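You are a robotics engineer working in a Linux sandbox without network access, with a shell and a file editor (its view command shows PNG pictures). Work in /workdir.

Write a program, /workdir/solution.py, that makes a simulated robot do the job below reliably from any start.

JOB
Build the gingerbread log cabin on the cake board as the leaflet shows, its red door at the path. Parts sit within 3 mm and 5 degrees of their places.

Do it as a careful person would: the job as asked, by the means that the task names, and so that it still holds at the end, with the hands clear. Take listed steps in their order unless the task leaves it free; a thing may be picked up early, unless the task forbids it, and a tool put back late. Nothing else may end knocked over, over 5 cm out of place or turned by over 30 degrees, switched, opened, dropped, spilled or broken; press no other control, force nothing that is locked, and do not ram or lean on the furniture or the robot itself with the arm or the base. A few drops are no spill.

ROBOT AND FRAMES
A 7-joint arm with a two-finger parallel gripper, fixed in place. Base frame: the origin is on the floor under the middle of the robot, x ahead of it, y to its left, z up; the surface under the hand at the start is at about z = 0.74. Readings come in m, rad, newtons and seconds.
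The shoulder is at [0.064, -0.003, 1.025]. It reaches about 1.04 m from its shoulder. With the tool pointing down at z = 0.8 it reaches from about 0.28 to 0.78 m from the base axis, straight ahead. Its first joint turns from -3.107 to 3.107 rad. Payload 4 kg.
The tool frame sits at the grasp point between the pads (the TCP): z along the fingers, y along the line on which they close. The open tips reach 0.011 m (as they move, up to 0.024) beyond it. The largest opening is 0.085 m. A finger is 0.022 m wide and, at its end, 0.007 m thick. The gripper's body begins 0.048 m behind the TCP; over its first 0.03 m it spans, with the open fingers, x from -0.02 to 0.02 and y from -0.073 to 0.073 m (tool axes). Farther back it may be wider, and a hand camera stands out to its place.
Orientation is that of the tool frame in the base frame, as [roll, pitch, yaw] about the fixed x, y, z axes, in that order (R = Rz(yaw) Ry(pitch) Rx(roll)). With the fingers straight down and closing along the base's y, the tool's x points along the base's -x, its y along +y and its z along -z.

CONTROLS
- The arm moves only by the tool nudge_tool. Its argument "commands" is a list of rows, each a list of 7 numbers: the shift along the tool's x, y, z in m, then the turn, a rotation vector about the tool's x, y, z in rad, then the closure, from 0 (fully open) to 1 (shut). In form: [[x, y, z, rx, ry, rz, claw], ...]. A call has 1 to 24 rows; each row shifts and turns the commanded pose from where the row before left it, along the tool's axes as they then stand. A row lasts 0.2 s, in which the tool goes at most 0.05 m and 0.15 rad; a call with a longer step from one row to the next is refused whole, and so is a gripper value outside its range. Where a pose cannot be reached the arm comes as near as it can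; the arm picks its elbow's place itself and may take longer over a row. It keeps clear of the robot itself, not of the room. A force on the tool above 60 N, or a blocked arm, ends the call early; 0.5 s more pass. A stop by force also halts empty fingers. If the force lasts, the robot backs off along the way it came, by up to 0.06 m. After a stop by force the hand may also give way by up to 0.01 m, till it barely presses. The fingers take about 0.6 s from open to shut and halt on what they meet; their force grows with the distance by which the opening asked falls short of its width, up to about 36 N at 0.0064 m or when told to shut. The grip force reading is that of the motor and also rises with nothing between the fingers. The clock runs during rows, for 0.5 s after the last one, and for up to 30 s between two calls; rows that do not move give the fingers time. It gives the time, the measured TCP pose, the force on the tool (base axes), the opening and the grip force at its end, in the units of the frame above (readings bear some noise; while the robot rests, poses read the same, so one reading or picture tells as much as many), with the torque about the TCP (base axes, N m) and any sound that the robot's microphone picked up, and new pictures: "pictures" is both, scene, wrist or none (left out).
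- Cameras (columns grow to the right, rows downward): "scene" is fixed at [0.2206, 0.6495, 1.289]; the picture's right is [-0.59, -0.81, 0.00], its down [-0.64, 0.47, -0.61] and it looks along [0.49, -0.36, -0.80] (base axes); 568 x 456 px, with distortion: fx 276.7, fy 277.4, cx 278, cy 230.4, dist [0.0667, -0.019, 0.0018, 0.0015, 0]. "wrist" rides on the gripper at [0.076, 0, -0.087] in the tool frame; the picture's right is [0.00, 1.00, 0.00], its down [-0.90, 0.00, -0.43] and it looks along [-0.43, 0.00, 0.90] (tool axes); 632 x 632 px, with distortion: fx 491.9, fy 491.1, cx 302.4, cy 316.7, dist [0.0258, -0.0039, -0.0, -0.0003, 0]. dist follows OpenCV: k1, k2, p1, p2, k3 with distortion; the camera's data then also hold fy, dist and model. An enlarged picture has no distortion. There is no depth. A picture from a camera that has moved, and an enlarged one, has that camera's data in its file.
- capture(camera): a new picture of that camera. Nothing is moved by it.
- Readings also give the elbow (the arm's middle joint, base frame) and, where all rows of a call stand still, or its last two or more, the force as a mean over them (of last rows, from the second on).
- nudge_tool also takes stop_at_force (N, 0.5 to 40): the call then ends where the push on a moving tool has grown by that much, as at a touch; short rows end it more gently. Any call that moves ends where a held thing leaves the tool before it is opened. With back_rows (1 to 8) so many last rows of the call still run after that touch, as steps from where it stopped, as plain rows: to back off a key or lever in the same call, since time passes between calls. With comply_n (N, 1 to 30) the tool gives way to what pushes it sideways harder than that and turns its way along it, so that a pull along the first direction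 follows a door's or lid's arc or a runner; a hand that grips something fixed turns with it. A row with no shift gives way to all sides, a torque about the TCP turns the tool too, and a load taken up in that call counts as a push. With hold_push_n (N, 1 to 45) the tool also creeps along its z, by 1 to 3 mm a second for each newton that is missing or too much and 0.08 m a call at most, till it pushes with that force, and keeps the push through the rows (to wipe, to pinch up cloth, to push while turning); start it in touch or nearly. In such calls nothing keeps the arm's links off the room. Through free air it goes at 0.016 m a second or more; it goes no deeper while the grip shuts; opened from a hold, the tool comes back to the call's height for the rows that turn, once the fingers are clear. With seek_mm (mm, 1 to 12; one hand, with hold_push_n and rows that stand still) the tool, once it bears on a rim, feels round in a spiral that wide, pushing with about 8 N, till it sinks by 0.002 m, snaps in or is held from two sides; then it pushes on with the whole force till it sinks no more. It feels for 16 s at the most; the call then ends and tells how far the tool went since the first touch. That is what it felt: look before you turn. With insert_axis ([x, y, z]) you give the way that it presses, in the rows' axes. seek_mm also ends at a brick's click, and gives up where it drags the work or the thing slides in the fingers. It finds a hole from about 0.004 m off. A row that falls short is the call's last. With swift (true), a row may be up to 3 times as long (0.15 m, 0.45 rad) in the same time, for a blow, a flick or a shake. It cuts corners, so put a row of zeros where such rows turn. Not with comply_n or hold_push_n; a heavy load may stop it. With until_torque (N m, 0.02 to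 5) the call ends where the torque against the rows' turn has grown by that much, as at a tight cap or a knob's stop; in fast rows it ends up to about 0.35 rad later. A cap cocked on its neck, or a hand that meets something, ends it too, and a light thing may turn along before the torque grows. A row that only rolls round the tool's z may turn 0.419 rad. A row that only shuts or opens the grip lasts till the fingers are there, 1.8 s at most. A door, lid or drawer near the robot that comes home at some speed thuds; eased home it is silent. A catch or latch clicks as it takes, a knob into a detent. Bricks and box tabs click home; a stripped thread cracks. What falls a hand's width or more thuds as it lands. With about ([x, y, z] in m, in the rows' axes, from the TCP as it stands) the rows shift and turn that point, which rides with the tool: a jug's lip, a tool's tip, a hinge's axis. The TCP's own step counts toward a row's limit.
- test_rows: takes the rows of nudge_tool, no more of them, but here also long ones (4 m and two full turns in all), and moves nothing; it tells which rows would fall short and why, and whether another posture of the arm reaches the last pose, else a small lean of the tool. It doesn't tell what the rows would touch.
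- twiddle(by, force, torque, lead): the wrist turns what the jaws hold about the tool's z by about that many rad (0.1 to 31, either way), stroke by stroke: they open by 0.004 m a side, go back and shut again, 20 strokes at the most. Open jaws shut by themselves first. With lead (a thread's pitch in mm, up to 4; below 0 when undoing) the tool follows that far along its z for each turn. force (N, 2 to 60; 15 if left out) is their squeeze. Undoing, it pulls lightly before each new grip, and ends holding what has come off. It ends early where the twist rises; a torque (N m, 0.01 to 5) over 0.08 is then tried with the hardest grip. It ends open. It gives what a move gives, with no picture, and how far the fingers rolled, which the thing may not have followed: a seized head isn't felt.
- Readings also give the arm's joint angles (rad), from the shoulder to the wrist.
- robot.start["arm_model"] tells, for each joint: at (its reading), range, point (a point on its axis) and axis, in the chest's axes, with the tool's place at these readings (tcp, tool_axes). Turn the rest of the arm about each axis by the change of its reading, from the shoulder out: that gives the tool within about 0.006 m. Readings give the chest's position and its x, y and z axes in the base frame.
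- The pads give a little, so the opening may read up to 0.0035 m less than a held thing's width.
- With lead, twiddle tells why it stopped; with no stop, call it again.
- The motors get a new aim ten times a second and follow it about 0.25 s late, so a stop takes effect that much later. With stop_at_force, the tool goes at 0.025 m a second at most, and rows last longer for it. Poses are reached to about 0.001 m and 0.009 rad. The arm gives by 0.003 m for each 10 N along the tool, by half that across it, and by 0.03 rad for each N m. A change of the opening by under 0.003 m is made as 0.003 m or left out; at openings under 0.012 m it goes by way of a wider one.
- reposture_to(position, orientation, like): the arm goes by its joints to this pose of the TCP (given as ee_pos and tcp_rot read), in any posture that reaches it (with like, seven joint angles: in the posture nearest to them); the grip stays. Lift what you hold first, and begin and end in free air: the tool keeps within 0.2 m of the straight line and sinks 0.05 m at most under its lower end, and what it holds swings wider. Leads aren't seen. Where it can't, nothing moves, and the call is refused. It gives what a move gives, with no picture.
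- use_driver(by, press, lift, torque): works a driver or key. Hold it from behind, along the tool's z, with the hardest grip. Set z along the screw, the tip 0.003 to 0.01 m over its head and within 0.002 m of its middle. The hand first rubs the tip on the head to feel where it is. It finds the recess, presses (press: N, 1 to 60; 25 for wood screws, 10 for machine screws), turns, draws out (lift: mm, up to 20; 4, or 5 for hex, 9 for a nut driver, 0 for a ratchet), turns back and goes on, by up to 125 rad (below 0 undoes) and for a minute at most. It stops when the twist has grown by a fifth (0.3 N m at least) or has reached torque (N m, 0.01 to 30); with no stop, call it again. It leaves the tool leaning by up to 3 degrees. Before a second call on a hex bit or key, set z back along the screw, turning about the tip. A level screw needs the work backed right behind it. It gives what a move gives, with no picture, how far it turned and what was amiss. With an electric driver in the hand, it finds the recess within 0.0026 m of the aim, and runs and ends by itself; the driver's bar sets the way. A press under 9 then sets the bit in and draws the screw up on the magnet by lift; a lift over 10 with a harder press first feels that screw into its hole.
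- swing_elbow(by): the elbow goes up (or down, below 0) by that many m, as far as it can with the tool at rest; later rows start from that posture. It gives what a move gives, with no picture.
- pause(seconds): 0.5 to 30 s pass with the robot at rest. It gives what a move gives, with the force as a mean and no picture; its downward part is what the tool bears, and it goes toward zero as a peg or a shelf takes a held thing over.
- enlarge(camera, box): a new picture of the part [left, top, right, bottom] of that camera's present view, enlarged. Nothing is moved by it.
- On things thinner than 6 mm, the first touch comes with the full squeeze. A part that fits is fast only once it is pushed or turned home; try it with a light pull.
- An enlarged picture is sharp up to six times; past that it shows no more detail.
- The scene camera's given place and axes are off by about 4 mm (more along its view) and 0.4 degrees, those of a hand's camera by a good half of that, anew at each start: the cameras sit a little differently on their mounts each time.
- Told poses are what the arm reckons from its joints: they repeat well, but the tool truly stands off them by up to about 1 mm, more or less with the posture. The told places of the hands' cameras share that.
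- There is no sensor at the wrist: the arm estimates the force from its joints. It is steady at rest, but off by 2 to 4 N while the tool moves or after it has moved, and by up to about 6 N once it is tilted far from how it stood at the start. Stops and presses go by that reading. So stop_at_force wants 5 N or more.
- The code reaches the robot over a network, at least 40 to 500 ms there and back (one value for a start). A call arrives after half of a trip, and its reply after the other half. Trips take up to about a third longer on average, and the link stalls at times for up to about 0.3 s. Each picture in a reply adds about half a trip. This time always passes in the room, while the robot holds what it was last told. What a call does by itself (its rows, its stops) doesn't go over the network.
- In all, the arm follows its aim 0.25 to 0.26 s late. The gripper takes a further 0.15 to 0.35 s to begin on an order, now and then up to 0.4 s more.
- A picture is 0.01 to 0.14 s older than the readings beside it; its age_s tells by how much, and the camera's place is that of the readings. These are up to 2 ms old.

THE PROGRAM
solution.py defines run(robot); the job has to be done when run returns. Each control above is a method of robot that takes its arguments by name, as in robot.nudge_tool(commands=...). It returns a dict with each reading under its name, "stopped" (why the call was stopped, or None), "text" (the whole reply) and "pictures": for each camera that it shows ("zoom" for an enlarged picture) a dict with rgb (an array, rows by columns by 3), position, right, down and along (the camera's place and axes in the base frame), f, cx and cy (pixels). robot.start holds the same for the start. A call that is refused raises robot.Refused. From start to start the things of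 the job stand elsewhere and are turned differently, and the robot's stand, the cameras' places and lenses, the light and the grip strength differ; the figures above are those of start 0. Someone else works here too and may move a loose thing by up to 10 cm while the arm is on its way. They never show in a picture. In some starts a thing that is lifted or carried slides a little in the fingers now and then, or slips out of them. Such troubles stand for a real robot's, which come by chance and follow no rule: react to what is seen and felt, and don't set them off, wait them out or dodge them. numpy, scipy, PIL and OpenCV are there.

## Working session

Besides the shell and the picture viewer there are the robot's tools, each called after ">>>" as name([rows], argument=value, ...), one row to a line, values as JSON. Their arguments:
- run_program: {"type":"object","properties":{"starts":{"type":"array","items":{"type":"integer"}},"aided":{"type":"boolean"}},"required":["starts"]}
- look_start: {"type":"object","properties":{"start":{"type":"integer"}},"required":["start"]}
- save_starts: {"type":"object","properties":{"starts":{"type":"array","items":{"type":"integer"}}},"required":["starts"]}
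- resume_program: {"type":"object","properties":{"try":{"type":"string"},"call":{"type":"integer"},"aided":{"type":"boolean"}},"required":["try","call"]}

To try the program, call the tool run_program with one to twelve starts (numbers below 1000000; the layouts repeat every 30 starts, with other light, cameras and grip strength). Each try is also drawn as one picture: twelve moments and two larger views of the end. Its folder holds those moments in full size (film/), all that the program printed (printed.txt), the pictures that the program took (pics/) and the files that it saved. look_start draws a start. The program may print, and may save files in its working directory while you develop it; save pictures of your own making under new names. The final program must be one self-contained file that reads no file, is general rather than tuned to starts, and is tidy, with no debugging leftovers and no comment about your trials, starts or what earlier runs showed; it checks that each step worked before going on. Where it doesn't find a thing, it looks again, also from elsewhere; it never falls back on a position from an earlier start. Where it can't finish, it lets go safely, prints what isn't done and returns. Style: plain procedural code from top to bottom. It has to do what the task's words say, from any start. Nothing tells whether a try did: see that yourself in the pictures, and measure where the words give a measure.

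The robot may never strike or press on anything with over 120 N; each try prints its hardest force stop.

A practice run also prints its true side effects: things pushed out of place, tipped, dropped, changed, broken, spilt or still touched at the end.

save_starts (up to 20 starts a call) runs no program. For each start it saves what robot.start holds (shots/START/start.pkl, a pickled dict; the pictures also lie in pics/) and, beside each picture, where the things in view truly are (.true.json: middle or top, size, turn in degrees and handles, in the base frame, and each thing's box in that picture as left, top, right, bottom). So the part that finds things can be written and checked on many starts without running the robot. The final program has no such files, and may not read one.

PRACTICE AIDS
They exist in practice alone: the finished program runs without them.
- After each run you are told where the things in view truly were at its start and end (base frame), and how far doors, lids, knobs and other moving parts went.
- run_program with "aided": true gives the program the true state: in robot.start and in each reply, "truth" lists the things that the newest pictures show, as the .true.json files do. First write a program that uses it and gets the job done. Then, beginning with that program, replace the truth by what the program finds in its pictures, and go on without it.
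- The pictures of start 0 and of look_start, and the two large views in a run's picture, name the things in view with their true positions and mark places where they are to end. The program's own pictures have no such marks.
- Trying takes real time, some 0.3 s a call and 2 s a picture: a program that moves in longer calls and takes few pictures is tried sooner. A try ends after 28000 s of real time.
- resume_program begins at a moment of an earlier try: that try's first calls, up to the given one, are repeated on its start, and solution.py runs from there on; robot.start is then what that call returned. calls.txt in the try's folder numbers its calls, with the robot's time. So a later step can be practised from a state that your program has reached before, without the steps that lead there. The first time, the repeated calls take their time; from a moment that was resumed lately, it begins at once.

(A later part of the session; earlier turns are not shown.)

>>> run_program(starts=[430,431,432,433,434,435,436,437,438,439])

```text
start 430: the program ran to its end; ended at 352 s after 111 calls; force stops 0; side effects: none; picture: runs/046_start430/film.png
truly, at the start (base frame, m): cake board middle [0.582, 0.325, 0.764], turned -44.0 degrees; door log middle [0.389, 0.442, 0.754], turned -40.0 degrees; long log middle [0.652, 0.112, 0.754], turned 135.0 degrees; short log middle [0.308, 0.552, 0.754], turned 51.0 degrees; window log middle [0.315, 0.414, 0.754], turned -30.0 degrees; short log middle [0.787, -0.019, 0.754], turned 52.0 degrees; window log middle [0.454, 0.54, 0.754], turned -52.0 degrees; cabin roof middle [0.767, 0.137, 0.784], turned -49.0 degrees
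truly, at the end (base frame, m): cake board middle [0.582, 0.325, 0.764], turned -44.0 degrees; short log middle [0.546, 0.36, 0.78], turned 46.0 degrees; window log middle [0.557, 0.3, 0.794], turned 136.0 degrees; window log middle [0.606, 0.35, 0.794], turned 136.0 degrees; cabin roof middle [0.581, 0.326, 0.838], turned 136.0 degrees; cabin leaflet middle [0.724, 0.42, 0.888], turned -46.0 degrees
The cabin is built.

start 431: the program ran to its end; ended at 323 s after 112 calls; force stops 0; side effects: none; picture: runs/046_start431/film.png
truly, at the start (base frame, m): cake board middle [0.489, 0.221, 0.764], turned -62.0 degrees; door log middle [0.32, 0.386, 0.754], turned 130.0 degrees; long log middle [0.636, -0.08, 0.754], turned 148.0 degrees; short log middle [0.287, 0.524, 0.754], turned 72.0 degrees; window log middle [0.26, 0.345, 0.754], turned 118.0 degrees; short log middle [0.889, -0.001, 0.754], turned 21.0 degrees; window log middle [0.374, 0.445, 0.754], turned -82.0 degrees; cabin roof middle [0.683, 0.033, 0.784], turned -39.0 degrees; cabin leaflet middle [0.626, 0.367, 0.888], turned -45.0 degrees
truly, at the end (base frame, m): cake board middle [0.489, 0.221, 0.764], turned -62.0 degrees; door log middle [0.457, 0.204, 0.766], turned -62.0 degrees; long log middle [0.521, 0.237, 0.766], turned -62.0 degrees; short log middle [0.465, 0.264, 0.78], turned 28.0 degrees; window log middle [0.458, 0.203, 0.794], turned -62.0 degrees; window log middle [0.52, 0.237, 0.794], turned 118.0 degrees; cabin roof middle [0.489, 0.219, 0.838], turned -62.0 degrees; cabin leaflet middle [0.626, 0.367, 0.888], turned -45.0 degrees
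The cabin is built.

start 432: the program ran to its end; ended at 290 s after 105 calls; force stops 0; side effects: none; picture: runs/046_start432/film.png
truly, at the start (base frame, m): cake board middle [0.566, 0.221, 0.764], turned -31.0 degrees; door log middle [0.386, 0.365, 0.754], turned -44.0 degrees; long log middle [0.71, -0.072, 0.754], turned 135.0 degrees; short log middle [0.317, 0.514, 0.754], turned 31.0 degrees; window log middle [0.333, 0.333, 0.754], turned -46.0 degrees; short log middle [0.89, 0.007, 0.754], turned -130.0 degrees; window log middle [0.427, 0.466, 0.754], turned -170.0 degrees; cabin roof middle [0.735, 0.067, 0.784], turned -34.0 degrees
truly, at the end (base frame, m): cake board middle [0.566, 0.221, 0.764], turned -31.0 degrees; door log middle [0.548, 0.19, 0.766], turned 149.0 degrees; long log middle [0.584, 0.252, 0.766], turned 150.0 degrees; short log middle [0.522, 0.247, 0.78], turned 60.0 degrees; window log middle [0.548, 0.191, 0.794], turned 150.0 degrees; window log middle [0.583, 0.252, 0.794], turned 150.0 degrees; cabin roof middle [0.566, 0.222, 0.838], turned -30.0 degrees; cabin leaflet middle [0.735, 0.323, 0.888], turned -42.0 degrees
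The cabin is built.

start 433: the program ran to its end; ended at 366 s after 118 calls; force stops 0; side effects: none; picture: runs/046_start433/film.png
truly, at the start (base frame, m): cake board middle [0.573, 0.128, 0.764], turned 122.0 degrees; door log middle [0.36, 0.328, 0.754], turned -38.0 degrees; long log middle [0.711, -0.083, 0.754], turned -29.0 degrees; short log middle [0.211, 0.38, 0.754], turned -9.0 degrees; window log middle [0.331, 0.264, 0.754], turned -26.0 degrees; short log middle [0.954, 0.044, 0.754], turned 177.0 degrees; window log middle [0.469, 0.396, 0.754], turned 143.0 degrees; cabin roof middle [0.803, -0.007, 0.784], turned -36.0 degrees
truly, at the end (base frame, m): cake board middle [0.573, 0.128, 0.764], turned 122.0 degrees; door log middle [0.603, 0.147, 0.766], turned -58.0 degrees; long log middle [0.542, 0.109, 0.766], turned -59.0 degrees; window log middle [0.543, 0.11, 0.794], turned -59.0 degrees; short log middle [0.547, 0.171, 0.78], turned -149.0 degrees; window log middle [0.604, 0.146, 0.794], turned 121.0 degrees; cabin roof middle [0.573, 0.128, 0.838], turned -59.0 degrees; cabin leaflet middle [0.689, 0.312, 0.888], turned -45.0 degrees
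The cabin is built.

start 434: the program ran to its end; ended at 346 s after 108 calls; force stops 0; side effects: none; picture: runs/046_start434/film.png
truly, at the start (base frame, m): cake board middle [0.582, 0.188, 0.764], turned -60.0 degrees; door log middle [0.423, 0.341, 0.754], turned -45.0 degrees; long log middle [0.764, -0.132, 0.754], turned 144.0 degrees; short log middle [0.402, 0.561, 0.754], turned 91.0 degrees; window log middle [0.419, 0.393, 0.754], turned -45.0 degrees; short log middle [0.885, -0.084, 0.754], turned 33.0 degrees; window log middle [0.504, 0.487, 0.754], turned -127.0 degrees; cabin roof middle [0.774, 0.04, 0.784], turned 168.0 degrees; cabin leaflet middle [0.744, 0.323, 0.888], turned -45.0 degrees
truly, at the end (base frame, m): cake board middle [0.582, 0.188, 0.764], turned -60.0 degrees; door log middle [0.552, 0.169, 0.766], turned -60.0 degrees; short log middle [0.608, 0.144, 0.78], turned -150.0 degrees; window log middle [0.552, 0.17, 0.794], turned 120.0 degrees; cabin roof middle [0.583, 0.187, 0.838], turned 120.0 degrees; cabin leaflet middle [0.744, 0.323, 0.888], turned -45.0 degrees
The cabin is built.

start 435: the program ran to its end; ended at 316 s after 114 calls; force stops 0; side effects: none; picture: runs/046_start435/film.png
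truly, at the start (base frame, m): cake board middle [0.611, 0.28, 0.764], turned -50.0 degrees; door log middle [0.41, 0.443, 0.754], turned -33.0 degrees; long log middle [0.693, 0.02, 0.754], turned -54.0 degrees; short log middle [0.312, 0.603, 0.754], turned -43.0 degrees; window log middle [0.367, 0.378, 0.754], turned -19.0 degrees; short log middle [0.847, -0.039, 0.754], turned 32.0 degrees; window log middle [0.436, 0.516, 0.754], turned 116.0 degrees; cabin roof middle [0.759, 0.131, 0.784], turned 140.0 degrees; cabin leaflet middle [0.737, 0.402, 0.888], turned -46.0 degrees
truly, at the end (base frame, m): cake board middle [0.611, 0.28, 0.764], turned -50.0 degrees; door log middle [0.584, 0.257, 0.766], turned 130.0 degrees; long log middle [0.639, 0.303, 0.766], turned 130.0 degrees; short log middle [0.579, 0.319, 0.78], turned -140.0 degrees; window log middle [0.585, 0.257, 0.794], turned 130.0 degrees; short log middle [0.644, 0.243, 0.78], turned 40.0 degrees; window log middle [0.639, 0.303, 0.794], turned -50.0 degrees; cabin roof middle [0.612, 0.28, 0.838], turned 130.0 degrees; cabin leaflet middle [0.737, 0.402, 0.888], turned -46.0 degrees
The cabin is built.

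start 436: the program ran to its end; ended at 288 s after 108 calls; force stops 0; side effects: none; picture: runs/046_start436/film.png
truly, at the start (base frame, m): cake board middle [0.61, 0.25, 0.764], turned -48.0 degrees; door log middle [0.439, 0.392, 0.754], turned -43.0 degrees; long log middle [0.702, 0.011, 0.754], turned -46.0 degrees; short log middle [0.424, 0.573, 0.754], turned 26.0 degrees; window log middle [0.396, 0.362, 0.754], turned -49.0 degrees; short log middle [0.904, -0.057, 0.754], turned -164.0 degrees; window log middle [0.469, 0.445, 0.754], turned -45.0 degrees; cabin roof middle [0.83, 0.086, 0.784], turned -38.0 degrees; inner lid middle [0.056, 0.728, 0.747], turned -45.0 degrees
truly, at the end (base frame, m): cake board middle [0.61, 0.25, 0.764], turned -48.0 degrees; door log middle [0.584, 0.225, 0.766], turned 132.0 degrees; long log middle [0.637, 0.274, 0.766], turned 132.0 degrees; short log middle [0.576, 0.286, 0.78], turned 42.0 degrees; window log middle [0.584, 0.225, 0.794], turned 133.0 degrees; window log middle [0.636, 0.273, 0.794], turned 133.0 degrees; cabin roof middle [0.611, 0.249, 0.838], turned -47.0 degrees; cabin leaflet middle [0.745, 0.398, 0.888], turned -45.0 degrees
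The cabin is built.

start 437: the program ran to its end; ended at 299 s after 109 calls; force stops 0; side effects: none; picture: runs/046_start437/film.png
truly, at the start (base frame, m): cake board middle [0.514, 0.322, 0.764], turned -45.0 degrees; door log middle [0.298, 0.454, 0.754], turned -56.0 degrees; long log middle [0.501, 0.157, 0.754], turned -37.0 degrees; short log middle [0.199, 0.578, 0.754], turned -98.0 degrees; window log middle [0.268, 0.395, 0.754], turned -53.0 degrees; short log middle [0.751, 0.0, 0.754], turned -121.0 degrees; window log middle [0.332, 0.644, 0.754], turned 23.0 degrees; cabin roof middle [0.687, 0.131, 0.784], turned 46.0 degrees; cabin leaflet middle [0.646, 0.432, 0.888], turned -44.0 degrees
truly, at the end (base frame, m): cake board middle [0.514, 0.322, 0.764], turned -45.0 degrees; door log middle [0.488, 0.296, 0.766], turned 135.0 degrees; long log middle [0.539, 0.348, 0.766], turned 135.0 degrees; short log middle [0.478, 0.356, 0.78], turned -135.0 degrees; window log middle [0.539, 0.346, 0.794], turned 135.0 degrees; window log middle [0.489, 0.296, 0.794], turned -45.0 degrees; cabin roof middle [0.514, 0.321, 0.838], turned -45.0 degrees; cabin leaflet middle [0.646, 0.432, 0.888], turned -44.0 degrees
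The cabin is built.

start 438: the program ran to its end; ended at 359 s after 128 calls; force stops 0; side effects: none; picture: runs/046_start438/film.png
truly, at the start (base frame, m): cake board middle [0.501, 0.31, 0.764], turned -52.0 degrees; door log middle [0.296, 0.426, 0.754], turned 122.0 degrees; long log middle [0.619, 0.097, 0.754], turned 130.0 degrees; short log middle [0.191, 0.558, 0.754], turned -157.0 degrees; window log middle [0.198, 0.419, 0.754], turned -36.0 degrees; short log middle [0.836, 0.073, 0.754], turned -134.0 degrees; window log middle [0.306, 0.61, 0.754], turned -50.0 degrees; cabin roof middle [0.726, 0.131, 0.784], turned -39.0 degrees; cabin leaflet middle [0.62, 0.451, 0.888], turned -43.0 degrees
truly, at the end (base frame, m): cake board middle [0.501, 0.31, 0.764], turned -52.0 degrees; door log middle [0.473, 0.288, 0.766], turned -52.0 degrees; long log middle [0.529, 0.333, 0.766], turned -52.0 degrees; short log middle [0.47, 0.35, 0.78], turned -142.0 degrees; window log middle [0.473, 0.289, 0.794], turned 128.0 degrees; window log middle [0.529, 0.332, 0.794], turned 128.0 degrees; cabin roof middle [0.501, 0.311, 0.838], turned 128.0 degrees; cabin leaflet middle [0.62, 0.451, 0.888], turned -43.0 degrees
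The cabin is built.

start 439: the program ran to its end; ended at 312 s after 106 calls; force stops 0; side effects: none; picture: runs/046_start439/film.png
truly, at the start (base frame, m): cake board middle [0.531, 0.339, 0.764], turned -32.0 degrees; door log middle [0.361, 0.49, 0.754], turned -56.0 degrees; long log middle [0.639, 0.108, 0.754], turned -43.0 degrees; short log middle [0.238, 0.548, 0.754], turned 11.0 degrees; window log middle [0.316, 0.429, 0.754], turned 142.0 degrees; short log middle [0.781, -0.011, 0.754], turned 50.0 degrees; window log middle [0.41, 0.639, 0.754], turned 160.0 degrees; cabin roof middle [0.756, 0.159, 0.784], turned -33.0 degrees; cabin leaflet middle [0.665, 0.469, 0.888], turned -46.0 degrees
truly, at the end (base frame, m): cake board middle [0.531, 0.339, 0.764], turned -32.0 degrees; door log middle [0.513, 0.309, 0.766], turned 149.0 degrees; long log middle [0.551, 0.37, 0.766], turned 149.0 degrees; short log middle [0.489, 0.365, 0.78], turned 58.0 degrees; window log middle [0.551, 0.369, 0.794], turned -32.0 degrees; window log middle [0.514, 0.309, 0.794], turned 148.0 degrees; cabin roof middle [0.532, 0.339, 0.838], turned -32.0 degrees; cabin leaflet middle [0.665, 0.469, 0.888], turned -46.0 degrees
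The cabin is built.
```

>>> run_program(starts=[440,441,442,443,444,445,446,447,448,449])

```text
start 440: the program ran to its end; ended at 286 s after 104 calls; force stops 0; side effects: none; picture: runs/047_start440/film.png
truly, at the start (base frame, m): cake board middle [0.538, 0.277, 0.764], turned -46.0 degrees; door log middle [0.337, 0.452, 0.754], turned -37.0 degrees; long log middle [0.565, 0.065, 0.754], turned -47.0 degrees; short log middle [0.204, 0.507, 0.754], turned -29.0 degrees; window log middle [0.209, 0.422, 0.754], turned 132.0 degrees; short log middle [0.805, 0.012, 0.754], turned 17.0 degrees; window log middle [0.428, 0.532, 0.754], turned 12.0 degrees; cabin roof middle [0.697, 0.132, 0.784], turned -51.0 degrees; cabin leaflet middle [0.677, 0.385, 0.888], turned -46.0 degrees
truly, at the end (base frame, m): cake board middle [0.538, 0.277, 0.764], turned -46.0 degrees; door log middle [0.512, 0.252, 0.766], turned 134.0 degrees; long log middle [0.564, 0.302, 0.766], turned 134.0 degrees; short log middle [0.503, 0.313, 0.78], turned -137.0 degrees; window log middle [0.563, 0.301, 0.794], turned -47.0 degrees; window log middle [0.512, 0.253, 0.794], turned -47.0 degrees; cabin roof middle [0.538, 0.277, 0.838], turned -47.0 degrees; cabin leaflet middle [0.677, 0.385, 0.888], turned -46.0 degrees
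The cabin is built.

start 441: the program ran to its end; ended at 312 s after 109 calls; force stops 0; side effects: none; picture: runs/047_start441/film.png
truly, at the start (base frame, m): cake board middle [0.621, 0.27, 0.764], turned -43.0 degrees; door log middle [0.458, 0.4, 0.754], turned -69.0 degrees; long log middle [0.682, 0.04, 0.754], turned 162.0 degrees; short log middle [0.304, 0.51, 0.754], turned -176.0 degrees; window log middle [0.356, 0.379, 0.754], turned 159.0 degrees; short log middle [0.893, -0.043, 0.754], turned 44.0 degrees; window log middle [0.447, 0.562, 0.754], turned -113.0 degrees; cabin roof middle [0.805, 0.086, 0.784], turned -44.0 degrees; cabin leaflet middle [0.725, 0.404, 0.888], turned -43.0 degrees
truly, at the end (base frame, m): cake board middle [0.621, 0.27, 0.764], turned -43.0 degrees; short log middle [0.585, 0.304, 0.78], turned -134.0 degrees; window log middle [0.646, 0.295, 0.794], turned -44.0 degrees; window log middle [0.596, 0.244, 0.794], turned 136.0 degrees; cabin roof middle [0.621, 0.27, 0.838], turned -44.0 degrees; cabin leaflet middle [0.725, 0.404, 0.888], turned -43.0 degrees
The cabin is built.

start 442: the program ran to its end; ended at 337 s after 115 calls; force stops 0; side effects: none; picture: runs/047_start442/film.png
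truly, at the start (base frame, m): cake board middle [0.672, 0.235, 0.764], turned -45.0 degrees; door log middle [0.469, 0.392, 0.754], turned -35.0 degrees; long log middle [0.766, 0.03, 0.754], turned -40.0 degrees; short log middle [0.363, 0.494, 0.754], turned 48.0 degrees; window log middle [0.406, 0.383, 0.754], turned 142.0 degrees; short log middle [0.943, -0.01, 0.754], turned 6.0 degrees; window log middle [0.494, 0.528, 0.754], turned -104.0 degrees; cabin roof middle [0.861, 0.092, 0.784], turned -46.0 degrees
truly, at the end (base frame, m): cake board middle [0.672, 0.235, 0.764], turned -45.0 degrees; door log middle [0.646, 0.21, 0.766], turned 135.0 degrees; long log middle [0.697, 0.261, 0.766], turned -45.0 degrees; short log middle [0.635, 0.271, 0.78], turned 45.0 degrees; window log middle [0.696, 0.261, 0.794], turned 135.0 degrees; window log middle [0.646, 0.21, 0.794], turned 135.0 degrees; cabin roof middle [0.671, 0.235, 0.838], turned 135.0 degrees; cabin leaflet middle [0.812, 0.389, 0.888], turned -46.0 degrees
The cabin is built.

start 443: the program ran to its end; ended at 318 s after 112 calls; force stops 0; side effects: none; picture: runs/047_start443/film.png
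truly, at the start (base frame, m): cake board middle [0.629, 0.346, 0.764], turned -45.0 degrees; door log middle [0.437, 0.442, 0.754], turned -43.0 degrees; long log middle [0.698, 0.13, 0.754], turned -57.0 degrees; short log middle [0.328, 0.543, 0.754], turned -21.0 degrees; window log middle [0.419, 0.377, 0.754], turned -46.0 degrees; short log middle [0.859, 0.051, 0.754], turned 40.0 degrees; window log middle [0.511, 0.523, 0.754], turned -51.0 degrees; cabin roof middle [0.822, 0.162, 0.784], turned -45.0 degrees
truly, at the end (base frame, m): cake board middle [0.629, 0.346, 0.764], turned -45.0 degrees; door log middle [0.604, 0.321, 0.766], turned 135.0 degrees; long log middle [0.654, 0.372, 0.766], turned 135.0 degrees; short log middle [0.594, 0.382, 0.78], turned -135.0 degrees; window log middle [0.654, 0.372, 0.794], turned 135.0 degrees; short log middle [0.665, 0.311, 0.78], turned 45.0 degrees; window log middle [0.605, 0.321, 0.794], turned 135.0 degrees; cabin roof middle [0.63, 0.346, 0.838], turned -45.0 degrees; cabin leaflet middle [0.712, 0.499, 0.888], turned -44.0 degrees
The cabin is built.

start 444: the program ran to its end; ended at 298 s after 110 calls; force stops 0; side effects: none; picture: runs/047_start444/film.png
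truly, at the start (base frame, m): cake board middle [0.519, 0.4, 0.764], turned -36.0 degrees; door log middle [0.373, 0.552, 0.754], turned -55.0 degrees; long log middle [0.628, 0.197, 0.754], turned -29.0 degrees; short log middle [0.201, 0.657, 0.754], turned 2.0 degrees; window log middle [0.313, 0.531, 0.754], turned 146.0 degrees; short log middle [0.783, 0.049, 0.754], turned -75.0 degrees; window log middle [0.401, 0.645, 0.754], turned -46.0 degrees; cabin roof middle [0.858, 0.196, 0.784], turned 165.0 degrees; cabin leaflet middle [0.687, 0.519, 0.888], turned -48.0 degrees
truly, at the end (base frame, m): cake board middle [0.519, 0.401, 0.764], turned -36.0 degrees; door log middle [0.498, 0.371, 0.766], turned 145.0 degrees; short log middle [0.478, 0.429, 0.78], turned 55.0 degrees; short log middle [0.56, 0.372, 0.78], turned 55.0 degrees; window log middle [0.499, 0.371, 0.794], turned 145.0 degrees; cabin roof middle [0.519, 0.4, 0.838], turned 145.0 degrees; cabin leaflet middle [0.687, 0.519, 0.888], turned -48.0 degrees
The cabin is built.

start 445: the program ran to its end; ended at 442 s after 156 calls; force stops 0; side effects: none; picture: runs/047_start445/film.png
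truly, at the start (base frame, m): cake board middle [0.58, 0.247, 0.764], turned -55.0 degrees; door log middle [0.434, 0.399, 0.754], turned -30.0 degrees; long log middle [0.755, 0.051, 0.754], turned 150.0 degrees; short log middle [0.341, 0.51, 0.754], turned 145.0 degrees; window log middle [0.371, 0.374, 0.754], turned -53.0 degrees; short log middle [0.901, -0.013, 0.754], turned -44.0 degrees; window log middle [0.494, 0.465, 0.754], turned -59.0 degrees; cabin roof middle [0.886, 0.169, 0.784], turned -20.0 degrees
truly, at the end (base frame, m): cake board middle [0.58, 0.247, 0.764], turned -55.0 degrees; door log middle [0.55, 0.226, 0.766], turned 124.0 degrees; short log middle [0.551, 0.287, 0.78], turned 35.0 degrees; window log middle [0.609, 0.266, 0.794], turned 125.0 degrees; short log middle [0.608, 0.205, 0.78], turned 35.0 degrees; window log middle [0.551, 0.226, 0.794], turned 125.0 degrees; cabin roof middle [0.58, 0.246, 0.838], turned -55.0 degrees; cabin leaflet middle [0.687, 0.432, 0.888], turned -48.0 degrees
Looking again: a move ended early: stopped in row 7: the held thing left the tool; the commanded pose is now the measured one.
The cabin is built.

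start 446: the program ran to its end; ended at 347 s after 122 calls; force stops 0; side effects: none; picture: runs/047_start446/film.png
truly, at the start (base frame, m): cake board middle [0.569, 0.244, 0.764], turned -53.0 degrees; door log middle [0.395, 0.407, 0.754], turned -35.0 degrees; long log middle [0.684, -0.015, 0.754], turned 145.0 degrees; short log middle [0.214, 0.472, 0.754], turned 120.0 degrees; window log middle [0.364, 0.343, 0.754], turned -26.0 degrees; short log middle [0.911, -0.013, 0.754], turned -169.0 degrees; window log middle [0.449, 0.462, 0.754], turned -28.0 degrees; cabin roof middle [0.729, 0.083, 0.784], turned -45.0 degrees; cabin leaflet middle [0.712, 0.359, 0.888], turned -45.0 degrees
truly, at the end (base frame, m): cake board middle [0.569, 0.244, 0.764], turned -53.0 degrees; door log middle [0.541, 0.222, 0.766], turned 127.0 degrees; long log middle [0.598, 0.266, 0.766], turned -53.0 degrees; window log middle [0.541, 0.222, 0.794], turned 127.0 degrees; short log middle [0.599, 0.204, 0.78], turned -143.0 degrees; window log middle [0.598, 0.265, 0.794], turned 127.0 degrees; cabin roof middle [0.57, 0.243, 0.838], turned -53.0 degrees; cabin leaflet middle [0.712, 0.359, 0.888], turned -45.0 degrees
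The cabin is built.

start 447: the program ran to its end; ended at 290 s after 103 calls; force stops 0; side effects: none; picture: runs/047_start447/film.png
truly, at the start (base frame, m): cake board middle [0.57, 0.313, 0.764], turned 136.0 degrees; door log middle [0.389, 0.421, 0.754], turned -41.0 degrees; long log middle [0.757, -0.024, 0.754], turned -45.0 degrees; short log middle [0.283, 0.523, 0.754], turned -1.0 degrees; window log middle [0.331, 0.378, 0.754], turned 133.0 degrees; short log middle [0.84, 0.012, 0.754], turned -164.0 degrees; window log middle [0.436, 0.526, 0.754], turned 105.0 degrees; cabin roof middle [0.752, 0.154, 0.784], turned 41.0 degrees
truly, at the end (base frame, m): cake board middle [0.57, 0.313, 0.764], turned 136.0 degrees; door log middle [0.595, 0.338, 0.766], turned -44.0 degrees; long log middle [0.545, 0.286, 0.766], turned -44.0 degrees; short log middle [0.606, 0.277, 0.78], turned 46.0 degrees; window log middle [0.595, 0.337, 0.794], turned 136.0 degrees; short log middle [0.534, 0.347, 0.78], turned -134.0 degrees; window log middle [0.545, 0.286, 0.794], turned 136.0 degrees; cabin roof middle [0.57, 0.311, 0.838], turned -44.0 degrees; cabin leaflet middle [0.712, 0.43, 0.888], turned -45.0 degrees
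The cabin is built.

start 448: the program ran to its end; ended at 287 s after 100 calls; force stops 0; side effects: none; picture: runs/047_start448/film.png
truly, at the start (base frame, m): cake board middle [0.618, 0.296, 0.764], turned -47.0 degrees; door log middle [0.419, 0.402, 0.754], turned -44.0 degrees; long log middle [0.642, 0.098, 0.754], turned 143.0 degrees; short log middle [0.256, 0.516, 0.754], turned -123.0 degrees; window log middle [0.447, 0.277, 0.754], turned 123.0 degrees; short log middle [0.832, -0.049, 0.754], turned -92.0 degrees; window log middle [0.414, 0.551, 0.754], turned -101.0 degrees; cabin roof middle [0.784, 0.121, 0.784], turned -48.0 degrees
truly, at the end (base frame, m): cake board middle [0.618, 0.296, 0.764], turned -47.0 degrees; door log middle [0.592, 0.271, 0.766], turned 134.0 degrees; long log middle [0.644, 0.321, 0.766], turned -46.0 degrees; short log middle [0.584, 0.333, 0.78], turned -136.0 degrees; window log middle [0.644, 0.32, 0.794], turned -47.0 degrees; window log middle [0.592, 0.272, 0.794], turned 133.0 degrees; cabin roof middle [0.618, 0.296, 0.838], turned -47.0 degrees; cabin leaflet middle [0.748, 0.394, 0.888], turned -45.0 degrees
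The cabin is built.

start 449: the program ran to its end; ended at 309 s after 111 calls; force stops 0; side effects: none; picture: runs/047_start449/film.png
truly, at the start (base frame, m): cake board middle [0.509, 0.284, 0.764], turned -42.0 degrees; door log middle [0.358, 0.431, 0.754], turned -45.0 degrees; long log middle [0.58, 0.065, 0.754], turned -40.0 degrees; short log middle [0.235, 0.536, 0.754], turned 37.0 degrees; window log middle [0.298, 0.385, 0.754], turned 132.0 degrees; short log middle [0.843, 0.097, 0.754], turned -140.0 degrees; window log middle [0.435, 0.59, 0.754], turned 21.0 degrees; cabin roof middle [0.7, 0.162, 0.784], turned -45.0 degrees; cabin leaflet middle [0.651, 0.424, 0.888], turned -43.0 degrees
truly, at the end (base frame, m): cake board middle [0.509, 0.284, 0.764], turned -42.0 degrees; door log middle [0.486, 0.257, 0.766], turned 138.0 degrees; long log middle [0.533, 0.311, 0.766], turned 138.0 degrees; short log middle [0.472, 0.317, 0.78], turned 49.0 degrees; window log middle [0.533, 0.31, 0.794], turned -42.0 degrees; window log middle [0.487, 0.257, 0.794], turned -42.0 degrees; cabin roof middle [0.51, 0.284, 0.838], turned -42.0 degrees; cabin leaflet middle [0.651, 0.424, 0.888], turned -43.0 degrees
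The cabin is built.
```

```bash
cd /workdir && md5sum solution.py dev/main.py && grep -nE 'truth|pickle|open\(|imwrite|_log\(' solution.py; wc -l solution.py; cat dev/sheet.py; echo ----; cat dev/chk.py; ls -d */ ; ls runs 2>/dev/null | tail -35
```

```text
82b07e93890c826f2c78db1860c2f408  solution.py
82b07e93890c826f2c78db1860c2f408  dev/main.py
94:def notched_log(half, low=-14):
110:LONG_LOG, SHORT_LOG = notched_log(72), notched_log(58)
123:SILLS = [solid for x in (-0.05, 0.05) for solid in placed(level(x, 0, 0, np.pi / 2), notched_log(58, 0))]
1423 solution.py
from PIL import Image, ImageDraw
import glob,sys
run,a,b=sys.argv[1],int(sys.argv[2]),int(sys.argv[3]); cols=int(sys.argv[4]) if len(sys.argv)>4 else 8; size=1560//cols
fs=sorted(glob.glob(f'/workdir/runs/{run}/pics/*_wrist.png'))[a:b or None]
m=Image.new('RGB',(cols*size,size*((len(fs)+cols-1)//cols)))
for i,f in enumerate(fs):
    im=Image.open(f).resize((size,size)); ImageDraw.Draw(im).text((4,4),f.split('/')[-1][:3],fill=(255,255,0))
    m.paste(im,(size*(i%cols),size*(i//cols)))
m.save('/workdir/dev/a.png')
----
"""chk.py < reply text: offsets of the parts from their places, from the 'truly, at the end' lines"""
import sys,re,numpy as np
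np.set_printoptions(precision=1,suppress=True,linewidth=200)
slots=[('long log',0,36,766,0),('door log',0,-36,766,0),('short log',-50,0,780,90),('short log',50,0,780,90),('window log',0,36,794,0),('window log',0,-36,794,0),('cabin roof',0,0,838,0)]
for line in sys.stdin:
    if ':' not in line: continue
    tag=line.split()[0]
    T=[(n.strip(),np.array([float(x),float(y),float(z)])*1000,float(t)) for n,x,y,z,t in re.findall(r'([a-z ]+) middle \[([-\d.]+), ([-\d.]+), ([-\d.]+)\], turned ([-\d.]+)',line)]
    B=[t for t in T if t[0]=='cake board'][0]; a=np.radians(B[2]); R=np.array([[np.cos(a),np.sin(a)],[-np.sin(a),np.cos(a)]])
    out=[];ang=[]
    for n,x,y,z,t in slots:
        c=[(np.linalg.norm(np.r_[R@(p[:2]-B[1][:2]),p[2]]-(x,y,z)),abs((u-B[2]-t+90)%180-90)) for m,p,u in T if m==n]
        c=min(c) if c else None
        out.append('  - ' if c is None or c[0]>30 else '%4.1f'%c[0]); ang.append(0 if c is None or c[0]>30 else c[1])
    print(tag,'mm',' '.join(out),'max deg',max(ang))
dev/
pics/
runs/
shots/
start0/
044_start265
044_start272
044_start277
044_start307
044_start337
045_start420
045_start421
045_start422
045_start423
045_start424
045_start425
045_start426
045_start427
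045_start428
045_start429
046_start430
046_start431
046_start432
046_start433
046_start434
046_start435
046_start436
046_start437
046_start438
046_start439
047_start440
047_start441
047_start442
047_start443
047_start444
047_start445
047_start446
047_start447
047_start448
047_start449
```

```bash
cd /workdir && cat solution.py | head -420
```

```text
"""Builds the gingerbread log cabin on the cake board, by the wrist camera and by touch.

The hand looks over the table and fits the outlines of the board and the parts to what it sees. It then takes the
parts in the leaflet's order, lowers each into its notches and looks whether it sits. A step that fails raises
RuntimeError; the hand then puts down what it holds, looks over the table again and goes on from there.

Poses are 4 x 4 matrices in the base frame. A shape is a list of convex solids, each an array of corners.
"""
import collections
import functools
import itertools
import types

import cv2
import numpy as np
from numpy.linalg import inv, norm
from scipy.spatial import ConvexHull
from scipy.spatial.transform import Rotation

MM = 0.001
DEG = np.pi / 180
UP = np.array([0.0, 0.0, 1.0])


# ---------------------------------------------------------------- geometry

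def frame(xyz=(0, 0, 0), turn=(0, 0, 0)):
    """The pose with this position and rotation vector."""
    pose = np.eye(4)
    pose[:3, :3] = cv2.Rodrigues(np.array(turn, float))[0]
    pose[:3, 3] = xyz
    return pose


def level(x, y, z, yaw):
    """The upright pose with this position and heading."""
    return frame((x, y, z), (0, 0, yaw))


def turn_of(pose):
    return Rotation.from_matrix(pose[:3, :3]).as_rotvec()


def yaw_of(pose):
    return np.arctan2(pose[1, 0], pose[0, 0])


def wrapped(angle):
    return (angle + np.pi) % (2 * np.pi) - np.pi


def heading(angle):
    return np.array([np.cos(angle), np.sin(angle), 0.0])


def moved(pose, points):
    """Points given in a pose's own frame, in the frame that the pose is given in."""
    return np.asarray(points) @ pose[:3, :3].T + pose[:3, 3]


def placed(pose, shape):
    return [moved(pose, solid) for solid in shape]


def box(xs, ys, zs):
    """Corners of a box whose limits are given in mm."""
    return MM * np.array(list(itertools.product(xs, ys, zs)), float)


def prism(xs, section):
    """Corners of a (y, z) section drawn out along x, all given in mm."""
    return MM * np.array([(x, y, z) for x in xs for y, z in section], float)


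def rod(x, y, radius, zs):
    """Corners of an upright round rod given in mm."""
    return MM * np.array([(x + radius * np.cos(a), y + radius * np.sin(a), z)
                          for a in np.arange(8) * np.pi / 4 for z in zs])


# ---------------------------------------------------------------- the things and the hand

def timber(x0, x1, z0, z1, cut0=0.0, cut1=0.0):
    """A length of log with bevelled edges, its corners cut at either end; all in mm."""
    bevel, corners = 0.5, []
    for x, cut, inward in ((x0, cut0, 1), (x1, cut1, -1)):
        for (z, up), side in itertools.product(((z0, 1), (z1, -1)), (-1, 1)):
            for y, dz in ((6.5 - bevel, 0), (6.5, bevel)):
                corners.append((x + inward * cut, side * y, z + up * dz))
                corners.append((x + inward * dz, side * y, z + up * max(cut, dz)))
    return MM * np.unique(corners, axis=0)


def notched_log(half, low=-14):
    """A log along x, notched above and below near both ends."""
    inner, outer = half - 29.3, half - 14.7
    return [timber(-inner, inner, low, 14, 1.5, 1.5), timber(outer, half, low, 14, 1.5, 2),
            timber(-half, -outer, low, 14, 2, 1.5), timber(1 - half, half - 1, max(low, -7), 7)]


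def roof_shape():
    """Two slabs, two gables and the chimney, from the middle of the underside, with x along the ridge."""
    slabs = [prism((-72, 72), [(0, 60), (62.6 * s, 20.3), (60 * s, 16), (0, 54)]) for s in (-1, 1)]
    gables = [prism((x - 6.5, x + 6.5), [(-58, 1), (58, 1), (58, 17), (0, 54), (-58, 17)]) for x in (-50, 50)]
    return slabs + gables + [box((-11, 11), (-11, 11), (53, 84))]


# BROWN is each kind of part's gingerbread, whose outline is sought in pictures; BULK is the room that it takes.
# A "long" log is one that is not yet known to be the plain, the door or a window log.
LONG_LOG, SHORT_LOG = notched_log(72), notched_log(58)
BROWN = {"plain": LONG_LOG, "door": LONG_LOG, "window": LONG_LOG, "long": LONG_LOG, "short": SHORT_LOG,
         "roof": roof_shape()}
CHIMNEY_CAP = box((-12, 12), (-12, 12), (84, 89))
EAVES_ICING = [box((x - 6.5, x + 6.5), (58 * s, 67 * s), (19, 23)) for x in np.linspace(-58, 58, 6) for s in (-1, 1)]
BULK = {kind: [box((-72, 72), (-6.5, 6.5), (-14, 14))] for kind in ("plain", "door", "window", "long")}
BULK["short"] = [box((-58, 58), (-6.5, 6.5), (-14, 14))]
BULK["roof"] = [prism((-72, 72), [(-63, 16), (-63, 21), (0, 61), (63, 21), (63, 16)]),
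                box((-57, 57), (-58, 58), (0, 17)), box((-12, 12), (-12, 12), (53, 89))]

# The board's frame is on its icing, with the path toward -y.
BOARD_THICKNESS = 0.012
BOARD = box((-110, 110), (-85, 85), (-12, 0))
SILLS = [solid for x in (-0.05, 0.05) for solid in placed(level(x, 0, 0, np.pi / 2), notched_log(58, 0))]
SWEETS = box((-5, 5), (-79, -47), (0, 3))
CABIN_FLOOR = box((-43, 43), (-29, 29), (0,))
TREE = np.vstack([rod(89, -64, 13, (0, 12)), rod(89, -64, 2, (36,))])
PLAN = [("plain", level(0, 0.036, 0.014, 0)), ("door", level(0, -0.036, 0.014, 0)),
        ("short", level(-0.05, 0, 0.028, np.pi / 2)), ("short", level(0.05, 0, 0.028, np.pi / 2)),
        ("window", level(0, 0.036, 0.042, 0)), ("window", level(0, -0.036, 0.042, 0)),
        ("roof", level(0, 0, 0.042, 0))]

# The leaflet's frame is at the middle of its lower front edge, with y toward its back.
LEAFLET = prism((-210, 210), [(0, 0), (115, 0), (80, 296), (60, 296)])


def fingertip(opening):
    """How far the fingertips reach beyond the TCP."""
    return np.sqrt(0.057 ** 2 - (opening / 2 - 0.0055) ** 2) - 0.033


def fingers(opening):
    """The two fingers and their linkages in the tool frame."""
    y, z = opening / 2 / MM, fingertip(opening) / MM
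    finger = [(y, z), (y + 7.5, z), (y + 15, z - 20), (y + 15, z - 40), (y, z - 40)]
    linkage = [(y, z - 39), (y + 32, z - 42), (73, -70), (73, -100), (y, -100)]
    return [prism(xs, [(side * a, b) for a, b in section])
            for xs, section in (((-11, 11), finger), ((-20, 20), linkage)) for side in (-1, 1)]


WRIST = [box((-20, 20), (-40, 40), (-48, -78)), rod(0, 0, 46, (-78, -170)),
         rod(0, 0, 50, (-170, -260)), rod(0, 0, 50, (-260, -350)),
         box((58, 102), (-17, 17), (-118, -76)), box((35, 88), (-48, 48), (-178, -132)),
         box((-57, -30), (-18, 18), (-137, -83))]


# ---------------------------------------------------------------- the arm

SHOULDER = np.array([0.06, 0.0, 1.025])
UPPER_ARM, FOREARM, WRIST_TO_TCP = 0.4208, 0.3144, 0.3095
FULL_STRETCH = 0.727
FULL_OPENING = 0.0853
DOWNWARD = np.diag([1.0, -1.0, -1.0, 1.0])


def posture(pose):
    """Joint angles of the elbow-up posture for a tool pose, and the distance from shoulder to wrist."""
    wrist = pose[:3, 3] - WRIST_TO_TCP * pose[:3, 2] - SHOULDER
    stretch = norm(wrist)
    d = np.clip(stretch, 0.2, UPPER_ARM + FOREARM - 1e-4)
    base = np.arctan2(wrist[1], wrist[0])
    elbow = np.pi - np.arccos((UPPER_ARM ** 2 + FOREARM ** 2 - d ** 2) / (2 * UPPER_ARM * FOREARM))
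    shoulder = np.arccos(wrist[2] / stretch) - np.arccos((UPPER_ARM ** 2 + d ** 2 - FOREARM ** 2) / (2 * UPPER_ARM * d))
    m = (inv(frame(turn=(0, 0, base)) @ frame(turn=(0, shoulder + elbow, 0))) @ pose)[:3, :3]
    hand = [-np.arctan2(m[1, 2], m[0, 2]), np.arccos(np.clip(m[2, 2], -1, 1)), np.arctan2(m[2, 1], m[2, 0])]
    return np.array([base, shoulder, 0, elbow, *hand]), stretch


def strain(pose):
    """How near a pose takes the arm to its limits: 0 when at ease, over 1 when out of reach."""
    joints, stretch = posture(pose)
    return max(0, (stretch - FULL_STRETCH + 0.04) / 0.04, (0.40 - stretch) / 0.1, (abs(joints[4]) - 1.4) / 0.6,
               (0.55 - joints[5]) / 0.3, (joints[5] - 1.75) / 0.23, (abs(joints[6]) - 2.1) / 0.7)


def drawn_in(pose, by=0.0):
    """The pose shifted toward the robot by so much, or by as much more as brings it within reach."""
    wrist = pose[:3, 3] - WRIST_TO_TCP * pose[:3, 2] - SHOULDER
    radius = norm(wrist[:2])
    limit = np.sqrt(max((FULL_STRETCH - 0.002) ** 2 - wrist[2] ** 2, 0.01))
    return frame(-max(by, radius - limit) * np.array([*wrist[:2], 0]) / radius) @ pose


def glide(start, goal, step=0.03, swivel=True):
    """One pose per row from start to goal. The hand spins the way round that its last joint allows.

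    With swivel its lean spins along with it, which keeps a held part level; without, the wrist takes the shorter way.
    """
    ends = []
    for pose in (start, goal):
        q = Rotation.from_matrix((pose @ DOWNWARD)[:3, :3]).as_quat()
        bearing = posture(pose)[0][0]
        spin = bearing + wrapped(2 * np.arctan2(q[2], q[3]) - bearing)
        unspin = level(0, 0, 0, -spin)
        lean = unspin @ pose @ DOWNWARD if swivel else pose @ DOWNWARD @ unspin
        ends.append(np.array([*pose[:3, 3], spin, *turn_of(lean)]))
    change = ends[1] - ends[0]
    count = int(np.ceil(max(norm(change[:3]) / step, (abs(change[3]) + norm(change[4:])) / 0.13, 1e-6)))
    return [(level(*p[:4]) @ frame(turn=p[4:]) if swivel else frame(p[:3], p[4:]) @ level(0, 0, 0, p[3])) @ DOWNWARD
            for p in np.linspace(*ends, count + 1)[1:]]


def tool_pose(reading):
    return frame(reading["ee_pos"], Rotation.from_euler("xyz", reading["tcp_rot"]).as_rotvec())


def follow(job, poses, picture=False, **options):
    """Runs the tool through the poses, one per row. Returns why it stopped early, or None."""
    poses = list(poses) + [poses[-1]] * (2 if picture else 0)
    claw = float(np.clip(1 - job.opening / FULL_OPENING, 0, 1))
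    for first in range(0, len(poses), 24):
        batch = poses[first:first + 24]
        steps = [inv(a) @ b for a, b in zip([job.aim] + batch, batch)]
        rows = [[float(v) for v in (*s[:3, 3], *turn_of(s), claw)] for s in steps]
        wanted = "wrist" if picture and first + 24 >= len(poses) else "none"
        job.reading = job.robot.nudge_tool(commands=rows, pictures=wanted, **options)
        job.tool = tool_pose(job.reading)
        # The commanded pose cannot be read back: it is tracked, and in free air drawn gently toward the measured one.
        miss = np.eye(4) if "stop_at_force" in options else inv(batch[-1]) @ job.tool
        if job.reading["stopped"] or norm(miss[:3, 3]) > 0.008 or norm(turn_of(miss)) > 0.05:
            job.aim = job.tool
            return job.reading["stopped"] or "the arm fell short"
        job.aim = batch[-1] @ frame(0.3 * miss[:3, 3], 0.3 * turn_of(miss))
    return None


def reposture(job, goal):
    """Goes to a pose high above the table: by the joints, ending elbow-up with the wrist unwound, or else straight."""
    try:
        job.reading = job.robot.reposture_to(position=goal[:3, 3].tolist(), like=posture(goal)[0].tolist(),
                                             orientation=Rotation.from_matrix(goal[:3, :3]).as_euler("xyz").tolist())
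        job.aim = job.tool = tool_pose(job.reading)
    except job.robot.Refused:
        follow(job, glide(job.aim, goal))


def raise_elbow(job):
    """The arm picks its elbow's place itself; this brings it back up before the joints wind to their ends."""
    joints = job.reading["joint angles"]
    if abs(joints[2]) > 0.5 and joints[1] > 0.3:
        job.reading = job.robot.swing_elbow(by=0.2)
        job.tool = tool_pose(job.reading)


CAMERA = frame((0.076, 0, -0.087), (0, -25.4 * DEG, 0)) @ frame(turn=(0, 0, np.pi / 2))


def viewpoint(target, eye, spin):
    """The tool pose that has the camera at eye, the target clear above the fingers, and this heading."""
    ray = (target - eye) / norm(target - eye)
    axis = np.cross(-UP, ray)
    lean = frame(turn=axis * np.arccos(np.clip(-ray[2], -1, 1)) / max(norm(axis), 1e-9))
    pose = lean @ frame(turn=(0, 0, spin)) @ frame(turn=(0, -21 * DEG, 0)) @ DOWNWARD
    pose[:3, 3] = eye - pose[:3, :3] @ CAMERA[:3, 3]
    return pose


# ---------------------------------------------------------------- reading pictures

# Colours are measured as logarithms of ratios, which do not change with the brightness.
BROWN_LEVEL, GREEN_LEVEL, PALE_GREEN_LEVEL = 0.25, 0.08, 0.05
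EDGE_BLEED = 0.25  # pixels by which a bright ground eats into a darker edge
NEAREST = 0.015


def project(view, points, camera=None):
    """The pixel positions of points in a view."""
    p = moved(inv(view["camera"] if camera is None else camera), points)
    return p[..., :2] / np.maximum(p[..., 2:], NEAREST) * view["focal"] + view["centre"]


def sample(image, pixels, outside=0):
    """Values of an image at a 2-D array of pixel positions."""
    method = cv2.INTER_NEAREST if image.dtype == np.uint8 else cv2.INTER_LINEAR
    return cv2.remap(image, pixels.astype(np.float32), None, method, borderValue=outside)


def silhouette(view, solids, grow=0):
    """The pixels that the solids cover, as far as they lie before the camera."""
    mask = np.zeros(view["red"].shape, np.uint8)
    for solid in solids:
        depth = (solid - view["camera"][:3, 3]) @ view["camera"][:3, 2] - NEAREST
        cuts = [(solid[a] * depth[b] - solid[b] * depth[a]) / (depth[b] - depth[a])
                for a, b in itertools.product(np.flatnonzero(depth <= 0), np.flatnonzero(depth > 0))]
        if depth.max() > 0:
            corners = np.round(8 * project(view, [*solid[depth > 0], *cuts])).astype(np.int32)
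            cv2.fillConvexPoly(mask, cv2.convexHull(corners), 1, shift=3)
    return cv2.dilate(mask, np.ones((2 * grow + 1,) * 2, np.uint8))


def told_mount(reading):
    """The wrist camera's pose in the tool frame, as a reading tells it."""
    picture = reading["pictures"]["wrist"]
    axes = Rotation.from_matrix(np.column_stack([picture["right"], picture["down"], picture["along"]]))
    return inv(tool_pose(reading)) @ frame(picture["position"], axes.as_rotvec())


def read_view(job):
    """The newest wrist picture without its distortion, with its colour measures and its camera."""
    picture = job.reading["pictures"]["wrist"]
    focal = np.array([picture["f"], picture.get("fy", picture["f"])])
    lens = np.array([[focal[0], 0, picture["cx"]], [0, focal[1], picture["cy"]], [0, 0, 1]])
    rgb = cv2.undistort(np.ascontiguousarray(picture["rgb"]), lens, np.array(picture.get("dist", [0] * 5), float))
    rgb = rgb.astype(np.float32)
    r, g, b = np.log(cv2.GaussianBlur(rgb, (0, 0), 0.8) + 3).transpose(2, 0, 1)
    view = {"rgb": rgb, "red": r - g, "green": g - (r + b) / 2, "focal": focal, "centre": lens[:2, 2], "tool": job.tool}
    place_view(job, view)
    hidden = silhouette(view, placed(job.tool, fingers(job.reading["grip_width"])), 7 if job.calibrated else 22)
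    hidden[:8] = hidden[-8:] = hidden[:, :8] = hidden[:, -8:] = 1
    view["hidden"] = hidden
    return view


def place_view(job, view):
    """Sets a view's camera as it is now known, and tells the gingerbread and its windows from the brown floor."""
    view["camera"] = view["tool"] @ job.mount
    beyond = 1 - silhouette(view, [job.table]) if job.calibrated else np.zeros(view["red"].shape, np.uint8)
    view["floor"] = beyond & (view["red"] > BROWN_LEVEL / 2)
    view["baked"] = (1 - beyond) & ((view["red"] > BROWN_LEVEL) | (view["red"] > 0) & (view["green"] > 0.25))


def outline(view, solids, blocked):
    """Points along the visible outline of some solids, with their pixels and outward directions."""
    points, normals = [], []
    for solid in solids:
        pixels = project(view, solid)
        ring = cv2.convexHull(pixels.astype(np.float32), returnPoints=False)[:, 0]
        sides = pixels[np.roll(ring, -1)] - pixels[ring]
        lengths = norm(sides, axis=1) + 1e-9
        ends = np.cumsum(lengths)
        marks = np.arange(0, ends[-1], max(3, ends[-1] / 400))
        k = np.searchsorted(ends, marks)
        share = ((ends[k] - marks) / lengths[k])[:, None]
        points.append(share * solid[ring[k]] + (1 - share) * solid[np.roll(ring, -1)[k]])
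        normals.append(sides[k, ::-1] * (1, -1) / lengths[k, None])
    points, normals = np.vstack(points), np.vstack(normals)
    pixels = project(view, points)
    line = pixels[:, None] + normals[:, None] * np.array([-4, 0, 2, 4, 6])[:, None]
    covered = sample(blocked | view["floor"] | silhouette(view, solids), line[:, 2:], 1).any(1)
    covered |= sample(view["hidden"], line, 1).any(1)
    return points[~covered], pixels[~covered], normals[~covered]


def find_edges(view, pixels, normals, reach):
    """How far along each normal the gingerbread ends, within so many pixels, and whether it does."""
    steps = np.arange(-reach - 2, reach + 5)
    brown = sample(view["red"], pixels[:, None] + normals[:, None] * steps[:, None]) > BROWN_LEVEL
    window = np.lib.stride_tricks.sliding_window_view(brown, 6, 1)
    ends = window[..., :2].all(2) & ~window[..., 2:].any(2)
    at = steps[:ends.shape[1]] + 1.5
    offset, found = at[np.argmin(np.abs(at) + 1000 * ~ends, axis=1)], ends.any(1)
    fine = np.arange(-3, 3.1, 0.5)
    for _ in range(2):
        colour = sample(view["rgb"], pixels[:, None] + normals[:, None] * (offset[:, None] + fine)[..., None])
        colour -= colour[:, -2:].mean(1, keepdims=True)
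        inside = colour[:, :2].mean(1)
        share = np.einsum("ntc,nc->nt", colour, inside) / (np.sum(inside ** 2, 1)[:, None] + 1)
        offset = offset + np.clip(0.5 * np.clip(share, 0, 1)[:, 2:-2].sum(1) - 2.25, -1.5, 1.5)
    return offset + EDGE_BLEED, found


def match(view, solids, blocked, reach):
    """The outline's points, the edges found for them within reach (m), and the pixels to a metre there."""
    points, pixels, normals = outline(view, solids, blocked)
    if len(points) == 0:
        return points, pixels, normals, np.zeros(0), np.zeros(0, bool), 1.0
    scale = view["focal"][0] / np.median(norm(points - view["camera"][:3, 3], axis=1))
    offset, found = find_edges(view, pixels, normals, int(reach * scale) + 2)
    return points, pixels + normals * offset[:, None], normals, offset, found, scale


def agreement(views, solids, others, tolerance=0.0008):
    """How many points of the solids' outline lie on an edge in the views, and how many do not."""
    good = bad = 0
    for view in views:
        _, _, _, offset, found, scale = match(view, solids, silhouette(view, others), tolerance)
        hits = np.sum(found & (np.abs(offset) < 0.8 + tolerance * scale))
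        good, bad = good + hits, bad + len(found) - hits
    return good, bad


def fit(views, shape, pose, spread, others, reach, mount_spread=0.0):
    """Shifts and turns a shape until its outline lies on the gingerbread's edges in the views.

    spread is how far the pose may be off along and about its own axes, and reach how far the edges may be.
    Returns the pose and, where mount_spread leaves it free, the correction of the camera on its mount.
    """
    sigma = np.concatenate([spread, mount_spread * np.array([1, 1, 1, 2, 2, 2])])
    free = np.flatnonzero(sigma)
    blocked = [silhouette(view, others) for view in views]
    x = np.zeros(12)

    def state(x):
        d = x * sigma
        return pose @ frame(d[:3], d[3:6]), frame(d[6:9], d[9:])

    def misses(x, found):
        guess, mount = state(x)
        return np.concatenate([
            np.sum((project(view, moved(guess, points), view["camera"] @ mount) - edges) * normals, 1)
            for view, (points, edges, normals, _) in zip(views, found)])

    for within in np.geomspace(reach, min(reach, 0.0008), 3 + int(reach / 0.004)):
        guess, mount = state(x)
        found = []
        for view, mask in zip(views, blocked):
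            view = {**view, "camera": view["camera"] @ mount}
            points, edges, normals, _, ok, scale = match(view, placed(guess, shape), mask, within)
            found.append((moved(inv(guess), points[ok]), edges[ok], normals[ok], np.full(ok.sum(), scale)))
        softness = 0.4 + 0.3 * within * np.concatenate([f[3] for f in found])
        for _ in range(3):
```

```bash
cd /workdir && for r in 045_start425 045_start427 046_start430 047_start441; do echo == $r; ls runs/$r; ls runs/$r/pics | wc -l; cat runs/$r/printed.txt; done; ls runs/045_start425/film; ls runs/045_start425/pics | head -50
```

```text
== 045_start425
calls.txt
film
film.png
pics
printed.txt
solution.py
84
The cabin is built.
== 045_start427
calls.txt
film
film.png
pics
printed.txt
solution.py
80
The cabin is built.
== 046_start430
calls.txt
film
film.png
pics
printed.txt
solution.py
82
The cabin is built.
== 047_start441
calls.txt
film
film.png
pics
printed.txt
solution.py
84
The cabin is built.
00_0s.png
01_17s.png
02_39s.png
03_61s.png
04_78s.png
05_100s.png
06_128s.png
07_155s.png
08_187s.png
09_226s.png
10_265s.png
11_303s.png
000_scene.json
000_scene.png
000_wrist.json
000_wrist.png
006_wrist.json
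006_wrist.png
008_wrist.json
008_wrist.png
011_wrist.json
011_wrist.png
014_wrist.json
014_wrist.png
016_wrist.json
016_wrist.png
019_wrist.json
019_wrist.png
020_wrist.json
020_wrist.png
022_wrist.json
022_wrist.png
023_wrist.json
023_wrist.png
027_wrist.json
027_wrist.png
028_wrist.json
028_wrist.png
030_wrist.json
030_wrist.png
032_wrist.json
032_wrist.png
035_wrist.json
035_wrist.png
042_wrist.json
042_wrist.png
048_wrist.json
048_wrist.png
050_wrist.json
050_wrist.png
053_wrist.json
053_wrist.png
058_wrist.json
058_wrist.png
065_wrist.json
065_wrist.png
067_wrist.json
067_wrist.png
070_wrist.json
070_wrist.png
074_wrist.json
074_wrist.png
```

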